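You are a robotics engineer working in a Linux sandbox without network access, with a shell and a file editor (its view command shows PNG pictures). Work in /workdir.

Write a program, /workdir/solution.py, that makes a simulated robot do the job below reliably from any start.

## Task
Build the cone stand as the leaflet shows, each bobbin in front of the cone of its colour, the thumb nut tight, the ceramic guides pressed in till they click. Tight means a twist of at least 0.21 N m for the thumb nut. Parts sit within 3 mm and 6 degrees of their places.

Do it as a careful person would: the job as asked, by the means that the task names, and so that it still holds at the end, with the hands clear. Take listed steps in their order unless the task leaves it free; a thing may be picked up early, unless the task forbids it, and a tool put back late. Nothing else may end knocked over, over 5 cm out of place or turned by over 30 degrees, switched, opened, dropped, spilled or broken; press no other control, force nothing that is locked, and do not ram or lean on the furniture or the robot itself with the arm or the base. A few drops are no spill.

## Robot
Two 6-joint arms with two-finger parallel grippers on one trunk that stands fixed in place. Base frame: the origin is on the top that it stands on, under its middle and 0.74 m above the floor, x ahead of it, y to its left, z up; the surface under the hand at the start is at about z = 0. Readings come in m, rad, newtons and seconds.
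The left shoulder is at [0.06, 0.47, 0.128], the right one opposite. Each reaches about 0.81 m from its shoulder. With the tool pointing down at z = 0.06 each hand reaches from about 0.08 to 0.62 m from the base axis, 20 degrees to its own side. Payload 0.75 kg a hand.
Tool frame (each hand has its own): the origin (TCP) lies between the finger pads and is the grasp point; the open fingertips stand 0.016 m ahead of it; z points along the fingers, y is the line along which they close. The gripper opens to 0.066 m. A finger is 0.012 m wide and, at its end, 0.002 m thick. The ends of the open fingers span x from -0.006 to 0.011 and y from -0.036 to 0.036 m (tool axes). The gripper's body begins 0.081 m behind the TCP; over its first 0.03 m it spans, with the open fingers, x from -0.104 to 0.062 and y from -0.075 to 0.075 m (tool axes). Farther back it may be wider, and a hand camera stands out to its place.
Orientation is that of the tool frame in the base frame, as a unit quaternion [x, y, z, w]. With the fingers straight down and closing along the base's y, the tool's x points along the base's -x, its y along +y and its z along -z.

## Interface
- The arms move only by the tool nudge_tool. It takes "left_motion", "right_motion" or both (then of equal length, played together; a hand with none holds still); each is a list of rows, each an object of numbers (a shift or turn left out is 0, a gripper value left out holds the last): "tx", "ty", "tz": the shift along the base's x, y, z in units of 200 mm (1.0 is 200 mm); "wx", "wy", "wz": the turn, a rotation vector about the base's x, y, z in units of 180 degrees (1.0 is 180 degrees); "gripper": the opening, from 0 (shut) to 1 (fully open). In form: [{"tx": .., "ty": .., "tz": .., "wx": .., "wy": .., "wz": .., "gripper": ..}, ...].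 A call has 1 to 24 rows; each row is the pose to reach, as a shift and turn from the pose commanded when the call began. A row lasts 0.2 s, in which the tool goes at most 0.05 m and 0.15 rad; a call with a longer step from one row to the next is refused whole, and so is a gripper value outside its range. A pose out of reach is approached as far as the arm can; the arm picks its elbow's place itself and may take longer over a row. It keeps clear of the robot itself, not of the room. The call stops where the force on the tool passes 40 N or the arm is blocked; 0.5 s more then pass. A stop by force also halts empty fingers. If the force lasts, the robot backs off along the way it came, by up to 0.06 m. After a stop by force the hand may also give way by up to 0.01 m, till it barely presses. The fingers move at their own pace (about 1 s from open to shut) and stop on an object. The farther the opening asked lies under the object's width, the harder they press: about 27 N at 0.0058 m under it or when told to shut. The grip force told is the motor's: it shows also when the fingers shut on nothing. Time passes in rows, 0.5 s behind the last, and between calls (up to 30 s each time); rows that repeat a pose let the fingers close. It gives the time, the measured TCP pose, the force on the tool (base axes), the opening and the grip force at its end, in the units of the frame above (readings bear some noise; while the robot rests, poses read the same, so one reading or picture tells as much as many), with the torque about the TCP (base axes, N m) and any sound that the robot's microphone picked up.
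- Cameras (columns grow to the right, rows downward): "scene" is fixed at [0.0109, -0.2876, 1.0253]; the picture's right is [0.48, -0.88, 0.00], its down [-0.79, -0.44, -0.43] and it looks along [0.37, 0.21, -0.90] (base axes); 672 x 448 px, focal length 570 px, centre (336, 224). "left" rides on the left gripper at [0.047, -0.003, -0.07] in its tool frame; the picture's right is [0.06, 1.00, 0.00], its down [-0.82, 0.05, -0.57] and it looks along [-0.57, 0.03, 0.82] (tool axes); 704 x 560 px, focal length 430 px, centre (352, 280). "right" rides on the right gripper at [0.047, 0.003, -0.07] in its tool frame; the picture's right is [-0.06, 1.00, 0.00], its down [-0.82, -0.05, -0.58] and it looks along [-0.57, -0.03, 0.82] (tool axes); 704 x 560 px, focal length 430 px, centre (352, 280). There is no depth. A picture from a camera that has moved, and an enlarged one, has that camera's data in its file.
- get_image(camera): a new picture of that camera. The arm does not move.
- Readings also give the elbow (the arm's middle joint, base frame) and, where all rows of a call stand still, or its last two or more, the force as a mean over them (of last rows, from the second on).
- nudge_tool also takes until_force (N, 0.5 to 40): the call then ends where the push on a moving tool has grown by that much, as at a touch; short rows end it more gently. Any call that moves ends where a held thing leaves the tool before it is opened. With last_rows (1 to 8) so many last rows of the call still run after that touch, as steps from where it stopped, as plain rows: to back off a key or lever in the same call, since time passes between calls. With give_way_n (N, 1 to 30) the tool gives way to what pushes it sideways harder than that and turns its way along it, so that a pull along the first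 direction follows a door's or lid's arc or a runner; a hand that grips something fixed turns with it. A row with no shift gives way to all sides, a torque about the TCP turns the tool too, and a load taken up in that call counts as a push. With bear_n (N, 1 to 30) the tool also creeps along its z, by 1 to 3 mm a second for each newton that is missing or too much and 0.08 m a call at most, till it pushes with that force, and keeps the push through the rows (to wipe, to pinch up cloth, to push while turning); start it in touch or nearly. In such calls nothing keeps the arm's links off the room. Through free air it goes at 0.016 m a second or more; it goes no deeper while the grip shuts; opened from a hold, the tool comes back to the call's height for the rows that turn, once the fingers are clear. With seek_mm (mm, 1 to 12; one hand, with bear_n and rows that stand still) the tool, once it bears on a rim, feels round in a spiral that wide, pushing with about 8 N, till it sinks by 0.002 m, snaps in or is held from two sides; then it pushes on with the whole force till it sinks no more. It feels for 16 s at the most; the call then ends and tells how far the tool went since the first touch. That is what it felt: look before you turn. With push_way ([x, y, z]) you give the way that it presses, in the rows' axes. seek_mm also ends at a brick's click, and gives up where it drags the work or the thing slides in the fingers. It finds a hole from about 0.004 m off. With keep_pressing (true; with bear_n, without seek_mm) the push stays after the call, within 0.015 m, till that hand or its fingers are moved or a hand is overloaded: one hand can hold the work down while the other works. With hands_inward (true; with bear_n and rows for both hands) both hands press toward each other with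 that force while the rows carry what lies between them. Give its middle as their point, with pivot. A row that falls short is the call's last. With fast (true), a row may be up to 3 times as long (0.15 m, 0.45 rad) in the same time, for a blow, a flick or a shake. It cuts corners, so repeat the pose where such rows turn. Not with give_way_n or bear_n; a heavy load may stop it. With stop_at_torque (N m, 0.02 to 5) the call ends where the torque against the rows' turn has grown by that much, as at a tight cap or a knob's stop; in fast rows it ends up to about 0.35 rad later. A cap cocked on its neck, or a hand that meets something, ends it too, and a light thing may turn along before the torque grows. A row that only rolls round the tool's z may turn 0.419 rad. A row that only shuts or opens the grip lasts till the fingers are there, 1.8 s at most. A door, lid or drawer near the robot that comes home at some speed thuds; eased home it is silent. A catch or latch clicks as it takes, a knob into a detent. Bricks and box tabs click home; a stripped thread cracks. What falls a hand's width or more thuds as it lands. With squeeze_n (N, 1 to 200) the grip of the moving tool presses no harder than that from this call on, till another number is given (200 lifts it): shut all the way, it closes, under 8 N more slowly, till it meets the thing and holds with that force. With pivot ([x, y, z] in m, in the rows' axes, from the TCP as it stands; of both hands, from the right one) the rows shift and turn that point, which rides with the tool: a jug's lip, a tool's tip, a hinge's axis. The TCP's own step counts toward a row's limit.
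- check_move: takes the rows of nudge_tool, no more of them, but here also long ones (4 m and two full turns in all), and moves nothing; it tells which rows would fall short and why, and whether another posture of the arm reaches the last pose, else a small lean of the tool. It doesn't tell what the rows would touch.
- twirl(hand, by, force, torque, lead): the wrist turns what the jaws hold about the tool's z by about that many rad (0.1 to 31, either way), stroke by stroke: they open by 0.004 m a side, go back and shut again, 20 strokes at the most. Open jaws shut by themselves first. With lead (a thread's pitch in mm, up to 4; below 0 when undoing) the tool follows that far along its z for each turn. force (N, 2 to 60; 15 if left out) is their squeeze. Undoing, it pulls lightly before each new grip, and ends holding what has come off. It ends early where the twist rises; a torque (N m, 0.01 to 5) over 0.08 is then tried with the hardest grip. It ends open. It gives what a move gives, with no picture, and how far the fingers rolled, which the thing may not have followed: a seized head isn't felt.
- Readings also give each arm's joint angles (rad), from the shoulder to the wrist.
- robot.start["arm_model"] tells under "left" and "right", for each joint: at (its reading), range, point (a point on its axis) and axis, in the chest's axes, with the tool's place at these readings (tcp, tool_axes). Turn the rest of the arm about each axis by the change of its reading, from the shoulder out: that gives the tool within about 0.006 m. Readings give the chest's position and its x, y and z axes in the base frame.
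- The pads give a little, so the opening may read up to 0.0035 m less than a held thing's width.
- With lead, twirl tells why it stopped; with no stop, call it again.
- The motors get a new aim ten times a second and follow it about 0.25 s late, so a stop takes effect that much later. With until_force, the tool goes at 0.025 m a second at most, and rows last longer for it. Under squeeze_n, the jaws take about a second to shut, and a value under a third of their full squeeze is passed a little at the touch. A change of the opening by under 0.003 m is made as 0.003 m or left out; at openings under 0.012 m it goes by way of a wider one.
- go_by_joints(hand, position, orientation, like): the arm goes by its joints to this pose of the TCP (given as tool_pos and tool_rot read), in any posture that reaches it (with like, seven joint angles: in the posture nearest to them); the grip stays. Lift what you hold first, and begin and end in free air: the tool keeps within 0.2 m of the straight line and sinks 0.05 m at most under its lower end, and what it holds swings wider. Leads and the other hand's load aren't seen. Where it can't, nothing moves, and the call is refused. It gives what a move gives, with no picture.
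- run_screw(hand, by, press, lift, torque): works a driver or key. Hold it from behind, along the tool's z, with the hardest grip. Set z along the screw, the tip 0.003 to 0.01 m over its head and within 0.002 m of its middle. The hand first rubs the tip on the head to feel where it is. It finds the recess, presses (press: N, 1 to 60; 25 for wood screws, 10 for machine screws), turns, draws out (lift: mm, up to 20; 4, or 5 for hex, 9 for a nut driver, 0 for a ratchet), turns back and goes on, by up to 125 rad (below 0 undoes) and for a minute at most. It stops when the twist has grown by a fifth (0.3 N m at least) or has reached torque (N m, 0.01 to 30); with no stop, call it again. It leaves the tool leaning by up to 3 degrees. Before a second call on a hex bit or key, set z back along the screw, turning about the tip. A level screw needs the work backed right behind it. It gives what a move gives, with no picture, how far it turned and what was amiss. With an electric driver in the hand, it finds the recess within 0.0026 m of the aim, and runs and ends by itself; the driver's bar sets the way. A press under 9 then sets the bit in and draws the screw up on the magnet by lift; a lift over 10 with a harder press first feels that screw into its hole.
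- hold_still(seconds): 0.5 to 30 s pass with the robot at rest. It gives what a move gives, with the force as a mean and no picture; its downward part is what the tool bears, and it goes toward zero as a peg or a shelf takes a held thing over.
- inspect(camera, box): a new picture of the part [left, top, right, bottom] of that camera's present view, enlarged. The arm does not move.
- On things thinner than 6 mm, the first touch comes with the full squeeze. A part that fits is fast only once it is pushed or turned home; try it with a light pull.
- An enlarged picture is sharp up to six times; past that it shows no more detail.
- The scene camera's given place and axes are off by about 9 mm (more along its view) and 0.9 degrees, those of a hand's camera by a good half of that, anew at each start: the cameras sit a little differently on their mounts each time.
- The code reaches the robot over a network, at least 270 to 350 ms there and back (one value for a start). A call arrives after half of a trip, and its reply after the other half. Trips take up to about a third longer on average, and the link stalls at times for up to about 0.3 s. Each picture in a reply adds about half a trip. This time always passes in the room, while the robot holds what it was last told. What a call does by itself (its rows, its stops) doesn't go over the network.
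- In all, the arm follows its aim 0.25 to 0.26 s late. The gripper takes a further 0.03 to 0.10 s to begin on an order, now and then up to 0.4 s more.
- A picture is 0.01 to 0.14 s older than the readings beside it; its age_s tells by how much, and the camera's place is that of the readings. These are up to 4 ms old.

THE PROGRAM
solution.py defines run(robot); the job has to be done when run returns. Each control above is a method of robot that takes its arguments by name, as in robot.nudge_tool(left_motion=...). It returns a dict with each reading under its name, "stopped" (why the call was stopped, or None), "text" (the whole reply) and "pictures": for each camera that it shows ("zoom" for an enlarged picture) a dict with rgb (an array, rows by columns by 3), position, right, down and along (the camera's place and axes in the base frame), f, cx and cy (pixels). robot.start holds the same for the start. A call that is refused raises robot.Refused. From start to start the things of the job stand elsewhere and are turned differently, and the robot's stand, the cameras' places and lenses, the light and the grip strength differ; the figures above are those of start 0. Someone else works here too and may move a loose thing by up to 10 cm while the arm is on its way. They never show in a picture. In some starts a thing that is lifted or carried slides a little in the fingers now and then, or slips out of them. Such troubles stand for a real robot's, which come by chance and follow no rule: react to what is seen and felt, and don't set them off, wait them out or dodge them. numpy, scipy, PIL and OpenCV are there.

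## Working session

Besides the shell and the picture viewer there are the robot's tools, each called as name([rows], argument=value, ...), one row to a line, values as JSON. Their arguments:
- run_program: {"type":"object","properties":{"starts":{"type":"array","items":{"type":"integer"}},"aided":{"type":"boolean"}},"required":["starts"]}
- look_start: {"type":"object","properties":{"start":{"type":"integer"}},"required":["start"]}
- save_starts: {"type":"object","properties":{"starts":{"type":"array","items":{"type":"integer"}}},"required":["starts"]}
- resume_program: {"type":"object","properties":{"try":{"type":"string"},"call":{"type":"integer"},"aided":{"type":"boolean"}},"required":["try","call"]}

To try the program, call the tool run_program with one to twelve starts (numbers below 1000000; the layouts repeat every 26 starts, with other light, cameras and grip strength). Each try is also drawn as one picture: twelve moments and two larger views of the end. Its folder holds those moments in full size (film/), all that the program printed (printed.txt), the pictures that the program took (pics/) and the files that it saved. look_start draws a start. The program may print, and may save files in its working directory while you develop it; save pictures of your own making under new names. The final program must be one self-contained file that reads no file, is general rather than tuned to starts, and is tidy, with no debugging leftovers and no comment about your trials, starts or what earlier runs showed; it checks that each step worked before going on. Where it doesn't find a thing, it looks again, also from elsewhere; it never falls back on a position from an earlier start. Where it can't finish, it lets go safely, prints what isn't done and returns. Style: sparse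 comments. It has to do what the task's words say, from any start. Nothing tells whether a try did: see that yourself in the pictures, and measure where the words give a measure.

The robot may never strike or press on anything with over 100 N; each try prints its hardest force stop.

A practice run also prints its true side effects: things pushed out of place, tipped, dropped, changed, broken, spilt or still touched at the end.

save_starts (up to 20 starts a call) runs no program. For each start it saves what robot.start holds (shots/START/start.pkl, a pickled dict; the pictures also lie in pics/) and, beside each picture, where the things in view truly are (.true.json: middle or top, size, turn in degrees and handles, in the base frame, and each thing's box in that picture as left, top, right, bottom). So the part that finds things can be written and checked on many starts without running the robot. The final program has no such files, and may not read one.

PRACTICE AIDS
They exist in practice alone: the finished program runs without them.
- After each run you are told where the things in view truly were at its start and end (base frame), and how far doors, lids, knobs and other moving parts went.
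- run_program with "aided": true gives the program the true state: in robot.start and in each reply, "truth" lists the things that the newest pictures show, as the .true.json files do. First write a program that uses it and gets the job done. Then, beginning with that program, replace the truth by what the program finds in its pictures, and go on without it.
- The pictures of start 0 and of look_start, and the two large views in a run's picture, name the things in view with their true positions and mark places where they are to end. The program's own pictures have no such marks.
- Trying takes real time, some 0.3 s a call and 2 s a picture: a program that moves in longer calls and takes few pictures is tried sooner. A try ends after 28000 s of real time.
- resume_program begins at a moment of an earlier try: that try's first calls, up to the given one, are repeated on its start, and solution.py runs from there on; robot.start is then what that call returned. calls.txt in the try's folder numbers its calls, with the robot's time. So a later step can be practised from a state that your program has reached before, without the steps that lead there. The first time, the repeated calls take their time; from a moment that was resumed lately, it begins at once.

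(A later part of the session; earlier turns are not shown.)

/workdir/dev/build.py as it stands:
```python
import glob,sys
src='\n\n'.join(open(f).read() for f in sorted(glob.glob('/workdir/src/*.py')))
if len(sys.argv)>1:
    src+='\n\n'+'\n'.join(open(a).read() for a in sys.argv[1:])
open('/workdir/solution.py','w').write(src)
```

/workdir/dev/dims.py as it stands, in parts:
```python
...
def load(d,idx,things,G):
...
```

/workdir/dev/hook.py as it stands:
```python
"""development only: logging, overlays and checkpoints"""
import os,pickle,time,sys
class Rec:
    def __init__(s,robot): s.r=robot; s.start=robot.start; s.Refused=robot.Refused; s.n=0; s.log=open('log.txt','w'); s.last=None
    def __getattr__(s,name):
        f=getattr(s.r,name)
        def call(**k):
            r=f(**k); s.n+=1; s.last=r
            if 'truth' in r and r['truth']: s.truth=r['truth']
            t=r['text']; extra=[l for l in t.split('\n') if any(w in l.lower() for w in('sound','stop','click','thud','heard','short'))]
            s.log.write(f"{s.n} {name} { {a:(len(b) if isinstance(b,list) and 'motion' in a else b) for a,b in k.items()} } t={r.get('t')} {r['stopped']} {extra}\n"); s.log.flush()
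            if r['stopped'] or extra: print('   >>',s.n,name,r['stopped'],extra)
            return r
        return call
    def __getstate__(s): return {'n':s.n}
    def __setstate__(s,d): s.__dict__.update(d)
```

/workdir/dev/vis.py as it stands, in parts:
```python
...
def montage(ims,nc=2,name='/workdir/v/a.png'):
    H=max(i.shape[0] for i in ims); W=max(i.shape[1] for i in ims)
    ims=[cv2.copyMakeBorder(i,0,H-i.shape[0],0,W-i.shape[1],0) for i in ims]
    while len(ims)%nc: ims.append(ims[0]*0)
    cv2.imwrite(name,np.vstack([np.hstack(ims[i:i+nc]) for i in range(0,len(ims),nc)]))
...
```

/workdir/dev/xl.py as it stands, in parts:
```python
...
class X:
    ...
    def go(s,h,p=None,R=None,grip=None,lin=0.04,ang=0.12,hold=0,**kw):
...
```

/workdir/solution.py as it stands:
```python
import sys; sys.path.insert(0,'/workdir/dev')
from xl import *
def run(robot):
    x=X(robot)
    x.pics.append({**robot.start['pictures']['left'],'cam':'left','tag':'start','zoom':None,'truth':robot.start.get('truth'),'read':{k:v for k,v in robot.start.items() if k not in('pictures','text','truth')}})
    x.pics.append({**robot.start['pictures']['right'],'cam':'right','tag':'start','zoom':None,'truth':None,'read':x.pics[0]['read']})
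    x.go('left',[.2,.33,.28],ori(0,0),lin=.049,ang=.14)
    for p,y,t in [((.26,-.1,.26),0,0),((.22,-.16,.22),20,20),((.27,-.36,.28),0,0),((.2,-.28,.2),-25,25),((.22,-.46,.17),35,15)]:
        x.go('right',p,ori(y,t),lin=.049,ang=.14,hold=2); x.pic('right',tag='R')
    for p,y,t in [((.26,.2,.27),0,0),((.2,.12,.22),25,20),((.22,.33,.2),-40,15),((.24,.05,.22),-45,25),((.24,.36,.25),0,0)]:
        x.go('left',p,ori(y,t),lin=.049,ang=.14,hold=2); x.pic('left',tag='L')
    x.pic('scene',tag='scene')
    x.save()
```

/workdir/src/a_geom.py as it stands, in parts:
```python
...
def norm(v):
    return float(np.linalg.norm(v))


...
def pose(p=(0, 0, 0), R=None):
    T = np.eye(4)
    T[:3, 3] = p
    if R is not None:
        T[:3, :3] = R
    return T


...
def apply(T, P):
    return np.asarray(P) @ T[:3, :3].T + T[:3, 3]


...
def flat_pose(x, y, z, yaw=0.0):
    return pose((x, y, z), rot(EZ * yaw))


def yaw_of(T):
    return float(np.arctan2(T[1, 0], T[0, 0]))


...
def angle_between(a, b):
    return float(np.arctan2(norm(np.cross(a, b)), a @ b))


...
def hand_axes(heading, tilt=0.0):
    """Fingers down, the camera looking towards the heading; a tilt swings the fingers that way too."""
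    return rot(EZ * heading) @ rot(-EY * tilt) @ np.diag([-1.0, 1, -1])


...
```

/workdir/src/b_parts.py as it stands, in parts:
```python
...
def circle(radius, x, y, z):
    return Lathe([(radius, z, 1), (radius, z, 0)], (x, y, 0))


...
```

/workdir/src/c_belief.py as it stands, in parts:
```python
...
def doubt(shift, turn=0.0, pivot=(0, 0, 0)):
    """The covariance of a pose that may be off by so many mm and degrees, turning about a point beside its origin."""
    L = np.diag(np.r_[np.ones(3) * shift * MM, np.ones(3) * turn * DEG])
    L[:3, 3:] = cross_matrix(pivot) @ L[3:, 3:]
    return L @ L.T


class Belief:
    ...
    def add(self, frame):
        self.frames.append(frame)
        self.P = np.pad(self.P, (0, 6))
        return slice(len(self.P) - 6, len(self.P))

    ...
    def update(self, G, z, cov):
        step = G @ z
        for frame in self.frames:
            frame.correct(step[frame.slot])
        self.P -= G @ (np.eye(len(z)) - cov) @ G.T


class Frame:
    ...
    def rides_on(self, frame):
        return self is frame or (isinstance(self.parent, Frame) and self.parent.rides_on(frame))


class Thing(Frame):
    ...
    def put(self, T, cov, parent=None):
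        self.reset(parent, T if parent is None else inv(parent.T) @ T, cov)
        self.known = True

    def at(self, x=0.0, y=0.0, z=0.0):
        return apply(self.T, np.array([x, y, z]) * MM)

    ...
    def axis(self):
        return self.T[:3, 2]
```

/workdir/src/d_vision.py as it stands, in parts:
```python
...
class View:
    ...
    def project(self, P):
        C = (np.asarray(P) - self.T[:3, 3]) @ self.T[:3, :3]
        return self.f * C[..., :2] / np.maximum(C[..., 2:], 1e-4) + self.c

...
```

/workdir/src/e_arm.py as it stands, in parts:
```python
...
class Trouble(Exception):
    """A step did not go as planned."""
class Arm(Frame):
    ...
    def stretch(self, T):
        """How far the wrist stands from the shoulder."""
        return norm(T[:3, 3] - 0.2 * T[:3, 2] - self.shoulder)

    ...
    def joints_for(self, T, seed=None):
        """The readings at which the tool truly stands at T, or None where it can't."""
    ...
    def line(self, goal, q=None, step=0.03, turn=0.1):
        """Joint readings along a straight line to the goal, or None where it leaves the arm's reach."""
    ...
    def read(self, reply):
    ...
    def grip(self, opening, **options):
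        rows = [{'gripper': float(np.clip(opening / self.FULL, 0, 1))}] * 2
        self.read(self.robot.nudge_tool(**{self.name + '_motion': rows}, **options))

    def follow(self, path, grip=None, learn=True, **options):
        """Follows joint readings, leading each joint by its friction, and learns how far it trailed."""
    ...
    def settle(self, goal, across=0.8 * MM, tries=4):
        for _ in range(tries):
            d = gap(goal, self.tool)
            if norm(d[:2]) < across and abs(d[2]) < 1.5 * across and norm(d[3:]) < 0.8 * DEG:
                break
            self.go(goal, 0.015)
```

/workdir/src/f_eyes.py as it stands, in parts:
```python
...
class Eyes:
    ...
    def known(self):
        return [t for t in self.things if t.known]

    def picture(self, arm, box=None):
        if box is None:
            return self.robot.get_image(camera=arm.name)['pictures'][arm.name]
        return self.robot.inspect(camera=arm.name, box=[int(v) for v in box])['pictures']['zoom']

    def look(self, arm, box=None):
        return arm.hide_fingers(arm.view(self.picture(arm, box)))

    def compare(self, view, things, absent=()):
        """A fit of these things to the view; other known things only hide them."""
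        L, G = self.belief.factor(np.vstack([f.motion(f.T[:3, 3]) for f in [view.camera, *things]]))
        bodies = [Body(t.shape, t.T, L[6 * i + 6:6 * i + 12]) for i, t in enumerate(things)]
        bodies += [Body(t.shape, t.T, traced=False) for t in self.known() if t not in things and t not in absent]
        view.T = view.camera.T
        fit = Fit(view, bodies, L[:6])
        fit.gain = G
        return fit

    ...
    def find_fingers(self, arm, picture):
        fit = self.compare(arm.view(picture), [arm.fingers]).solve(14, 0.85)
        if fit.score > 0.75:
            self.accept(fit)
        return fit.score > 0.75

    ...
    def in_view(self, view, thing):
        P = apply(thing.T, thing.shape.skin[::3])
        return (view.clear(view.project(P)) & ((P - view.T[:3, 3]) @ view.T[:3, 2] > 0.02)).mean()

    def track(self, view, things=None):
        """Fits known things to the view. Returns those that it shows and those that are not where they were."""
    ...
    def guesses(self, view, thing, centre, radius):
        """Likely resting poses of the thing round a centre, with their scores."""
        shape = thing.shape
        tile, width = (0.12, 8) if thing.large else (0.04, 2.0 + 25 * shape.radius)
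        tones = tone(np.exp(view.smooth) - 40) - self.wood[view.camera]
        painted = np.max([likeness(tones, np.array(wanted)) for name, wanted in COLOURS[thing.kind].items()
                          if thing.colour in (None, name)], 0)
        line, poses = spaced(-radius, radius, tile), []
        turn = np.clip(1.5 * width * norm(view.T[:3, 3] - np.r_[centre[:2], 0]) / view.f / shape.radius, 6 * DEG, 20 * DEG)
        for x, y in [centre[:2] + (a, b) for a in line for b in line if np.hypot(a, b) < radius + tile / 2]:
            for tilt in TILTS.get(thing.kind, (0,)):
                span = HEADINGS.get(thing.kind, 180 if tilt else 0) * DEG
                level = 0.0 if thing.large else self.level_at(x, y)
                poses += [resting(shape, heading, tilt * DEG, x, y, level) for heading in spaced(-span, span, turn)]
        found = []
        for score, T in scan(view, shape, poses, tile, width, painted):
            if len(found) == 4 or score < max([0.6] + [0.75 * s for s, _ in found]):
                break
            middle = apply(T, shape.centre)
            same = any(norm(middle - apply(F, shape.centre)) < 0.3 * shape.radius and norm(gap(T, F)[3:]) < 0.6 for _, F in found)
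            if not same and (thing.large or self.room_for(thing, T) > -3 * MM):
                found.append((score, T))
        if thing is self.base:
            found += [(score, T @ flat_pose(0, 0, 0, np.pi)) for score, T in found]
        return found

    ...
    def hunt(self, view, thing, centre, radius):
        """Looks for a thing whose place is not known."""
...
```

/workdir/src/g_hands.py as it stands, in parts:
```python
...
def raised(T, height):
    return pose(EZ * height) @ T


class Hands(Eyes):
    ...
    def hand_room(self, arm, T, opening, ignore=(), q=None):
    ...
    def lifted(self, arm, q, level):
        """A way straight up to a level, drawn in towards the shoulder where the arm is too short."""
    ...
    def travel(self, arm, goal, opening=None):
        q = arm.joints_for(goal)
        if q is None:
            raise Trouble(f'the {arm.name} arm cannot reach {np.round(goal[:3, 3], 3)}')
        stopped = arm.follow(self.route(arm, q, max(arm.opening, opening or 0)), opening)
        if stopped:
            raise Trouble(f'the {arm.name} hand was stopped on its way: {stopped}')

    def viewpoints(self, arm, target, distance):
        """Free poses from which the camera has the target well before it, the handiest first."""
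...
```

```bash
cd /workdir && python3 - <<'EOF'
s=open('src/f_eyes.py').read()
s=s.replace('''        tile, width = (0.12, 8) if thing.large else (0.04, 2.0 + 25 * shape.radius)
''','''        pixel = norm(view.T[:3, 3] - np.r_[centre[:2], 0]) / view.f
        width = 8 if thing.large else 1.6 + 0.03 * shape.radius / pixel
        tile = 0.12 if thing.large else min(0.04, 30 * width * pixel)
''')
s=s.replace("turn = np.clip(1.5 * width * norm(view.T[:3, 3] - np.r_[centre[:2], 0]) / view.f / shape.radius,","turn = np.clip(1.5 * width * pixel / shape.radius,")
s=s.replace('''    def compare(self, view, things, absent=()):''','''    def zoom(self, view, point, size):
        """An enlarged picture of what lies round a point of this view."""
        arm = next(arm for arm in self.arms if arm.camera is view.camera)
        view.T = view.camera.T
        half = np.clip(size * view.f / norm(point - view.T[:3, 3]) / view.h, 0.09, 0.5) * np.array([view.w, view.h])
        middle = np.clip(view.project(point), half, (view.w, view.h) - half)
        return self.look(arm, np.r_[middle - half, middle + half])

    def compare(self, view, things, absent=()):''')
open('src/f_eyes.py','w').write(s)
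EOF
cat > src/h_find.py <<'EOF'
# ---------------------------------------------------------------- finding things

class Finder(Hands):
    """Moves the cameras till things are found."""

    SURVEY_LEVEL = 0.26

    def rise(self, arm):
        arm.follow(self.lifted(arm, arm.q, self.SURVEY_LEVEL) or [arm.q], arm.FULL)

    def park(self, arm):
        place = arm.shoulder * (1, 0.9, 0) + (0.17, 0, self.SURVEY_LEVEL)
        self.travel(arm, pose(place, hand_axes(0.0)), arm.FULL)

    def view_of(self, arm, target, distance, nth=0):
        """Takes the camera to the nth handiest place before a target and refreshes all that it shows."""
        for n, T in enumerate(self.viewpoints(arm, np.asarray(target, float), distance)):
            if n >= nth:
                try:
                    self.travel(arm, T, arm.FULL)
                except Trouble:
                    continue
                return self.refresh(arm)
        return None

    def refresh(self, arm):
        """Looks, and follows up loose things that have been moved."""
        view = self.look(arm)
        view.shown, missing = self.track(view)
        for thing in missing:
            if not thing.fitted and not thing.rides_on(arm) and self.in_view(view, thing) > 0.6:
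                self.look_round(view, thing)
        return view

    def look_round(self, view, thing):
        """Hunts in this view round the place where the thing last was."""
        centre = thing.middle
        for radius in (0.12,) if thing.large else (0.04, 0.13):
            if self.hunt(view, thing, centre, radius):
                view.shown.append(thing)
                return True
        return False

    def search(self, arm, thing, centre, radius):
        """Looks at a region from one place after another."""
        ring = [(np.cos(a), np.sin(a)) for a in np.array([90, 270, 180, 0, 135, 225]) * DEG]
        places = [((0, 0), 0), ((0, 0), 3)] + [(way, 0) for way in ring] + [((0, 0), 6)]
        for way, nth in places:
            target = np.r_[np.array(centre[:2]) + 0.7 * radius * np.array(way), 0]
            view = self.view_of(arm, target, 0.37 if thing.large else 0.28, nth)
            if view and (thing.known or self.hunt(view, thing, (target + np.r_[centre[:2], 0]) / 2, radius)):
                return view
        raise Trouble(f'the {thing.kind} is nowhere to be seen')

    def survey(self):
        for arm in self.arms:
            self.rise(arm)
            if not self.find_fingers(arm, self.picture(arm)):
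                self.park(arm)
                if not self.find_fingers(arm, self.picture(arm)):
                    raise Trouble(f'the {arm.name} camera does not show its fingers')
        self.park(self.left)
        self.search(self.right, self.base, (0.35, -0.1), 0.18)
        for arm, centre in ((self.right, (0.37, -0.37)), (self.left, (0.35, 0.2))):
            self.survey_tray(arm, centre)
            self.view_of(arm, (self.base.middle + 2 * self.trays[arm].middle) / 3 * (1, 1, 0), 0.3, 1)
            self.park(arm)

    def survey_tray(self, arm, centre):
        tray = self.trays[arm]
        self.search(arm, tray, centre, 0.15)
        parts = []
        for kind, x, y, z, turn in TRAYS[tray.kind]:
            part = self.add(kind)
            part.arm, part.home = arm, flat_pose(x * MM, y * MM, z * MM, turn * DEG)
            part.put(tray.T @ part.home, doubt((1.5, 1.5, 0.5), (0.3, 0.3, 2 * (kind in HEADINGS))), tray)
            parts.append(part)
        self.mark_leaflet()
        shown = self.view_of(arm, tray.at(20), 0.35).shown
        for part in parts:
            if part not in shown:
                shown += self.locate(arm, part).shown
        self.mark_leaflet()

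    def mark_leaflet(self):
        """The leaflet stands behind all else."""
        self.back = max(apply(t.T, t.shape.skin)[:, 0].max() for t in self.known()) + 0.01

    def locate(self, arm, thing):
        """Gets a fresh view of a thing, wherever it now is."""
        for nth in (0, 2):
            view = self.view_of(arm, thing.middle, 0.33 if thing.large else 0.22, nth)
            if view and (thing in view.shown or self.look_round(view, thing)):
                return view
        thing.known = False
        return self.search(arm, thing, thing.middle, 0.16)
EOF
cat >> src/c_belief.py <<'EOF'

    @property
    def middle(self):
        return apply(self.T, self.shape.centre)
EOF
cat >> dev/hook.py <<'EOF'
def _overlay(view,fit,text):
    im=(255*(view.rgb[:,:,::-1]/255.)**.8).astype(np.uint8)
    if fit is not None and hasattr(fit,'uv'):
        for p,mm in zip(fit.uv,fit.match): cv2.circle(im,(int(p[0]*16),int(p[1]*16)),14,(0,255,0) if mm>.5 else (255,0,255),-1,cv2.LINE_AA,4)
    im=np.ascontiguousarray(im[::-1,::-1]); cv2.putText(im,text,(4,18),0,.55,(0,255,255),1,cv2.LINE_AA); return im
def say(*a):
    print(*[np.round(x,2) if isinstance(x,(np.ndarray,float)) else x for x in a],flush=True)
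np.set_printoptions(linewidth=200,suppress=True)
os.makedirs('ov',exist_ok=True); os.makedirs('ck',exist_ok=True)
def wrap_method(cls,name):
    def deco(f):
        old=getattr(cls,name); setattr(cls,name,lambda self,*a,**k:f(old,self,*a,**k))
    return deco
@wrap_method(Eyes,'picture')
def _(old,self,arm,box=None):
    p=old(self,arm,box); self.pic=self.robot.n
    cv2.imwrite(f'ov/{self.pic:04d}.jpg',np.ascontiguousarray(p['rgb'][::-1,::-1,::-1]))
    return p
@wrap_method(Eyes,'accept')
def _(old,self,fit):
    old(self,fit); cv2.imwrite(f'ov/{self.pic:04d}.jpg',_overlay(fit.view,fit,f'{self.pic} {fit.score:.2f} z{norm(fit.z):.1f}'))
    self.last_fit=(fit.score,norm(fit.z))
@wrap_method(Eyes,'track')
def _(old,self,view,*a,**k):
    t=time.process_time(); shown,missing=old(self,view,*a,**k)
    say(f'  [{self.pic}] track %.2f z%.1f {time.process_time()-t:.1f}s'%self.last_fit,' '.join(f'{x.kind[:4]}{x.support*100:.0f}' for x in shown),*[f'MISS {x.kind} {x.support:.2f}' for x in missing])
    return shown,missing
@wrap_method(Eyes,'hunt')
def _(old,self,view,thing,centre,radius,*a,**k):
    t=time.process_time(); ok=old(self,view,thing,centre,radius,*a,**k)
    say(f'  [{self.pic}] hunt {thing.kind} r{radius} {ok} {time.process_time()-t:.1f}s',np.array(sorted([x[1] for x in self.tried])[::-1][:3]),*([thing.middle*1e3,'tilt',angle_between(thing.axis,EZ)/DEG,thing.colour] if ok else []))
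    return ok
def _register():
    import types
    m=types.ModuleType('sol'); m.__dict__.update(globals()); sys.modules['sol']=m
    for v in list(globals().values()):
        if isinstance(v,type) and v.__module__==_register.__module__: v.__module__='sol'
    return m
_MOD=_register.__module__
def checkpoint(job,name):
    _register(); job.tried=[]
    pickle.dump(job,open(f'ck/{name}.pkl','wb')); say(f'== checkpoint {name} call {job.robot.n} cpu {time.process_time():.0f}')
def restore(robot,path):
    _register(); job=pickle.load(open(path,'rb')); n=job.robot.n
    job.robot=Rec(robot); job.robot.n=n
    for a in job.arms: a.robot=job.robot
    for t in job.things: t.shape=SHAPES[t.kind]
    return job
EOF
cat > dev/e3.py <<'EOF'
def run(robot):
    job=Finder(Rec(robot)); job.survey(); checkpoint(job,'survey')
    for t in job.things: say(t.kind,t.middle*1e3,angle_between(t.axis,EZ)/DEG,t.colour,t.known)
    pics=[]
    for t in job.things:
        if t.kind in('guide','holder') and t.axis[2]<.5 or t.kind in('nut',):
            for nth in (0,4,8,11):
                v=job.view_of(t.arm,t.middle,.15,nth)
                if v is not None:
                    z=job.zoom(v,t.middle,t.shape.radius*1.6); pics.append(dict(kind=t.kind,rgb=z.rgb,f=z.f,c=z.c,T=z.T,blocked=z.blocked,P=t.T,n=job.pic,id=t.slot.start))
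            job.rise(t.arm); job.park(t.arm)
    pickle.dump(pics,open('zooms.pkl','wb'))
    arm=job.right; b=job.base
    job.locate(arm,b)
    best=None
    for k in range(4):
      for tilt in (0,10,20,30):
        R=hand_axes(yaw_of(b.T)+k*np.pi/2,tilt*DEG); T=pose(b.at(0,10,26)-R@PAD,R)
        if arm.stretch(raised(T,.05))<.58 and arm.joints_for(T) is not None:
            r=job.hand_room(arm,T,.05); say(k,tilt,r*1e3)
            if r>1e-3 and (best is None or tilt<best[0]): best=tilt,T
    T=best[1]; job.travel(arm,raised(T,.05),.05); job.refresh(arm)
    T=pose(b.at(0,10,26)-T[:3,:3]@PAD,T[:3,:3]); arm.settle(raised(T,.02)); arm.go(T,.01); arm.settle(T); say('err',gap(T,arm.tool)*1e3); job.refresh(arm)
    arm.read(job.robot.hold_still(seconds=1)); say('F',arm.force)
    arm.grip(0); say('open',arm.opening*1e3,arm.reply['right_grip_force']); job.refresh(arm)
    q0=arm.q.copy()
    for i in range(1,9):
        arm.follow(arm.line(raised(T,.005*i)),learn=False); arm.read(job.robot.hold_still(seconds=.5)); say(i,gap(arm.tool,T)*1e3,arm.force)
    job.look(arm); job.robot.get_image(camera='scene')
    arm.follow(arm.line(raised(T,0),step=.005),learn=False); arm.grip(.05); arm.go(raised(T,.06))
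EOF
python3 dev/build.py dev/hook.py dev/e3.py && python3 -c "import ast;ast.parse(open('solution.py').read())"
```

```text
(no output)
```

run_program(starts=[24])

```text
start 24: the program ran to its end; ended at 272 s after 91 calls; force stops 0; side effects: none; picture: runs/010_start24/film.png
truly, at the start (base frame, m): cone stand base middle [0.362, -0.158, 0.021], turned 160.0 degrees; square mast middle [0.465, -0.477, 0.121], turned -86.0 degrees; spindle middle [0.355, 0.04, 0.062], turned 90.0 degrees; cone dish middle [0.355, 0.215, 0.015], turned 90.0 degrees; felt pad middle [0.273, 0.112, 0.02], turned 90.0 degrees; cone holder middle [0.277, 0.235, 0.027], turned 90.0 degrees; brown thread cone middle [0.44, 0.125, 0.05], turned 90.0 degrees; large brown bobbin middle [0.392, -0.498, 0.015], turned 94.0 degrees; spindle middle [0.435, 0.04, 0.062], turned 90.0 degrees; cone dish middle [0.355, 0.125, 0.015], turned 90.0 degrees; felt pad middle [0.273, 0.034, 0.02], turned 90.0 degrees; cone holder middle [0.204, 0.243, 0.011], turned -113.0 degrees; blue thread cone middle [0.44, 0.215, 0.05], turned 90.0 degrees; large blue bobbin middle [0.388, -0.443, 0.015], turned 94.0 degrees; guide arm middle [0.311, -0.419, 0.022], turned -86.0 degrees; thick washer middle [0.455, -0.403, 0.019], turned 94.0 degrees
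truly, at the end (base frame, m): cone stand base middle [0.355, -0.166, 0.021], turned 160.0 degrees; square mast middle [0.465, -0.477, 0.121], turned -86.0 degrees; spindle middle [0.355, 0.04, 0.062], turned 90.0 degrees; cone dish middle [0.355, 0.215, 0.015], turned 90.0 degrees; felt pad middle [0.273, 0.112, 0.02], turned 90.0 degrees; cone holder middle [0.277, 0.235, 0.027], turned 90.0 degrees; brown thread cone middle [0.44, 0.125, 0.05], turned 90.0 degrees; large brown bobbin middle [0.392, -0.498, 0.015], turned 94.0 degrees; spindle middle [0.435, 0.04, 0.062], turned 90.0 degrees; cone dish middle [0.355, 0.125, 0.015], turned 90.0 degrees; felt pad middle [0.273, 0.034, 0.02], turned 90.0 degrees; cone holder middle [0.204, 0.243, 0.011], turned -113.0 degrees; blue thread cone middle [0.44, 0.215, 0.05], turned 90.0 degrees; large blue bobbin middle [0.388, -0.443, 0.015], turned 94.0 degrees; guide arm middle [0.311, -0.419, 0.022], turned -86.0 degrees; thick washer middle [0.455, -0.403, 0.019], turned 94.0 degrees
.02   18.96] 0.01 brass True
nut [ 450.7  -332.09   17.65] 0.04 black True
guide [ 371.26 -352.76   16.84] 0.01 white True
guide [ 355.28 -393.35   15.61] 90.04 white True
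spindle [350.85  40.23  61.45] 0.04 steel True
spindle [430.83  41.47  61.44] 0.03 steel True
dish [349.62 125.53  13.94] 0.09 black True
dish [348.23 215.81  14.2 ] 0.05 black True
felt [268.46  33.32  19.54] 0.12 red True
felt [267.31 111.66  19.61] 0.1 red True
holder [304.28 234.83  20.61] 97.39 white True
holder [269.87 234.57  27.  ] 0.08 white True
cone [434.61 126.68  50.  ] 0.04 brown True
cone [433.99 217.03  50.04] 0.14 blue True
  [25] track 0.78 z3.0 0.4s base78 righ87 wash76 nut70
  [28] track 0.83 z2.1 0.4s base71 righ95 wash78 nut79
  [31] track 0.73 z2.6 0.3s base67 righ87 nut60 guid77
  [35] track 0.75 z2.2 0.6s righ87 mast66 wash70 nut65 guid61 MISS bobbin 0.32 MISS guide 0.32
  [40] track 0.71 z1.9 0.8s righ75 bobb58 mast87 guid82 wash71 nut68 guid65 guid41 MISS bobbin 0.12
  [43] track 0.69 z1.6 0.8s base65 righ75 bobb53 bobb56 guid72 wash66 nut67 guid61 MISS guide 0.37
  [43] hunt guide r0.04 False 11.9s [0.48 0.44 0.35]
  [43] hunt guide r0.13 False 31.7s [0.42 0.41 0.37]
  [46] track 0.73 z2.2 0.3s base63 righ81 mast69 guid75 wash67 nut66 guid65
  [49] track 0.73 z2.5 0.5s righ73 bobb48 bobb68 mast81 guid79 wash61 nut68 guid82
  [54] track 0.77 z2.5 0.5s left81 spin78 dish77 dish78 hold63 cone78 cone82 MISS holder 0.11
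  [54] hunt holder r0.04 False 7.7s [0.32 0.31 0.3 ]
  [54] hunt holder r0.13 False 24.5s [0.4  0.4  0.31]
  [59] track 0.79 z2.3 0.4s base77 left85 righ88 nut70 guid70 spin76 felt78
0 0 6.2
0 10 5.37
0 20 4.73
0 30 4.31
1 0 6.2
1 10 5.37
1 20 4.73
1 30 4.31
2 0 6.2
2 10 5.37
2 20 4.73
2 30 4.31
3 0 6.2
3 10 5.37
3 20 4.73
3 30 4.31
  [62] track 0.81 z3.3 0.3s base81
err [ 0.15 -0.37 -0.03  0.73 -0.02  0.13]
  [67] track 0.78 z1.6 0.3s base73
F [ 3.79  3.69 -0.77]
open 28.6 31.6
  [70] track 0.77 z0.5 0.3s base74
1 [-0.19 -1.07 -0.23 -2.37  2.37  1.27] [  1.96   2.87 -14.12]
2 [ -1.34  -2.02   0.59 -11.22   7.13  -0.85] [  0.22  -1.62 -19.51]
3 [ -2.54  -2.94   1.23 -17.64  14.26   0.89] [  0.18  -0.63 -23.75]
4 [ -4.12  -4.35   2.56 -26.07  24.57   0.13] [ -0.94  -1.25 -25.24]
5 [ -5.89  -6.23   4.28 -39.15  36.4    1.2 ] [ -0.89  -1.07 -27.58]
6 [ -5.36  -5.83   6.9  -41.08  38.8   -0.68] [ -2.35  -2.74 -29.71]
7 [ -6.96  -6.3    7.89 -48.45  46.57   3.88] [ -2.69  -2.59 -31.01]
8 [ -6.77  -6.61  10.09 -51.85  49.74  -1.92] [ -0.3   -0.17 -31.49]
```

```bash
cd /workdir
grep -n -E "checkpoint|hunt" runs/010_start24/printed.txt | head -12 | cut -c1-150; ls runs/010_start24; python3 - <<'EOF'
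import pickle,cv2,numpy as np
exec(open('/workdir/dev/vis.py').read())
Z=pickle.load(open('/workdir/runs/010_start24/zooms.pkl','rb'))
ims=[cv2.resize(z['rgb'][::-1,::-1,::-1],None,fx=.45,fy=.45,interpolation=cv2.INTER_AREA) for z in Z]
print([(z['kind'],z['n']) for z in Z]); montage(ims[:12],4)
EOF
```

```text
2:  [7] hunt base r0.18 True 6.9s [0.74 0.47 0.32] [ 360.66 -153.72   20.5 ] tilt 0.0 olive
4:  [9] hunt right tray r0.15 True 1.6s [0.6] [ 387.98 -415.03   19.5 ] tilt 0.0 wood
6:  [11] hunt guide r0.04 True 4.5s [0.69 0.57 0.56] [ 372.36 -354.27   16.95] tilt 0.01 white
7:  [11] hunt guide r0.04 True 3.9s [0.55 0.41 0.38] [ 356.09 -395.     16.83] tilt 90.01 white
10:  [16] hunt left tray r0.15 True 1.2s [0.83] [345.9  120.36  15.5 ] tilt 0.0 wood
13:  [20] hunt holder r0.04 False 8.2s [0.5  0.45 0.44]
14:  [20] hunt holder r0.13 True 30.7s [0.52 0.44 0.29] [303.89 234.68  20.6 ] tilt 97.39 white
16:== checkpoint survey call 23 cpu 63
44:  [43] hunt guide r0.04 False 11.9s [0.48 0.44 0.35]
45:  [43] hunt guide r0.13 False 31.7s [0.42 0.41 0.37]
49:  [54] hunt holder r0.04 False 7.7s [0.32 0.31 0.3 ]
50:  [54] hunt holder r0.13 False 24.5s [0.4  0.4  0.31]
calls.txt
ck
film
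film.png
log.txt
ov
pics
printed.txt
solution.py
zooms.pkl
[('nut', 26), ('nut', 29), ('nut', 32), ('nut', 36), ('guide', 41), ('guide', 44), ('guide', 47), ('guide', 50), ('holder', 55)]
```

View /workdir/v/a.png

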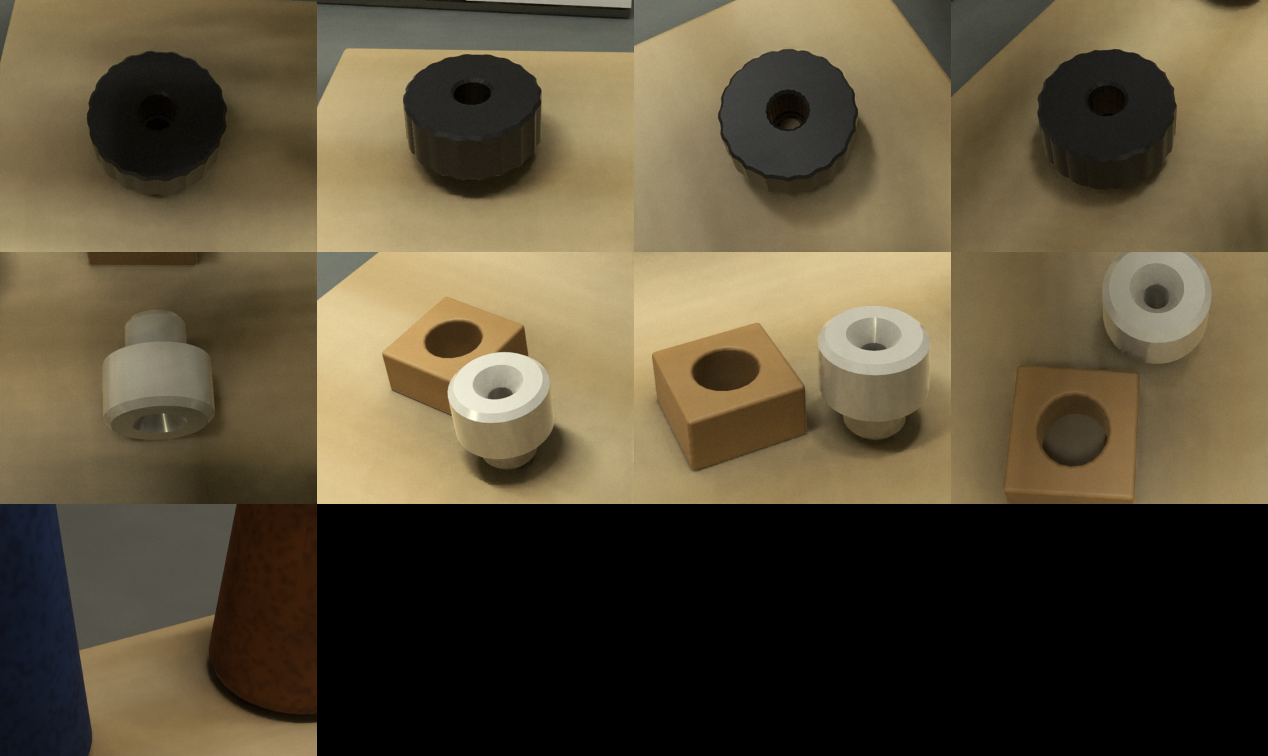

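```bash
cd /workdir; wc -l src/*.py dev/*.py
```

```text
  263 src/a_geom.py
  107 src/b_parts.py
  104 src/c_belief.py
  286 src/d_vision.py
  208 src/e_arm.py
  171 src/f_eyes.py
  109 src/g_hands.py
   96 src/h_find.py
    5 dev/build.py
    9 dev/data.py
   50 dev/dims.py
   18 dev/e1.py
   13 dev/e2.py
   30 dev/e3.py
   21 dev/fk.py
   31 dev/geo0.py
   64 dev/hook.py
   14 dev/mont.py
   19 dev/plot.py
   19 dev/t1.py
   32 dev/t10.py
   30 dev/t11.py
    7 dev/t2.py
   23 dev/t3.py
   29 dev/t4.py
   41 dev/t5.py
   18 dev/t6.py
   10 dev/t7.py
    9 dev/t8.py
    4 dev/t8b.py
   14 dev/t9.py
   25 dev/vis.py
   81 dev/xl.py
 1960 total
```

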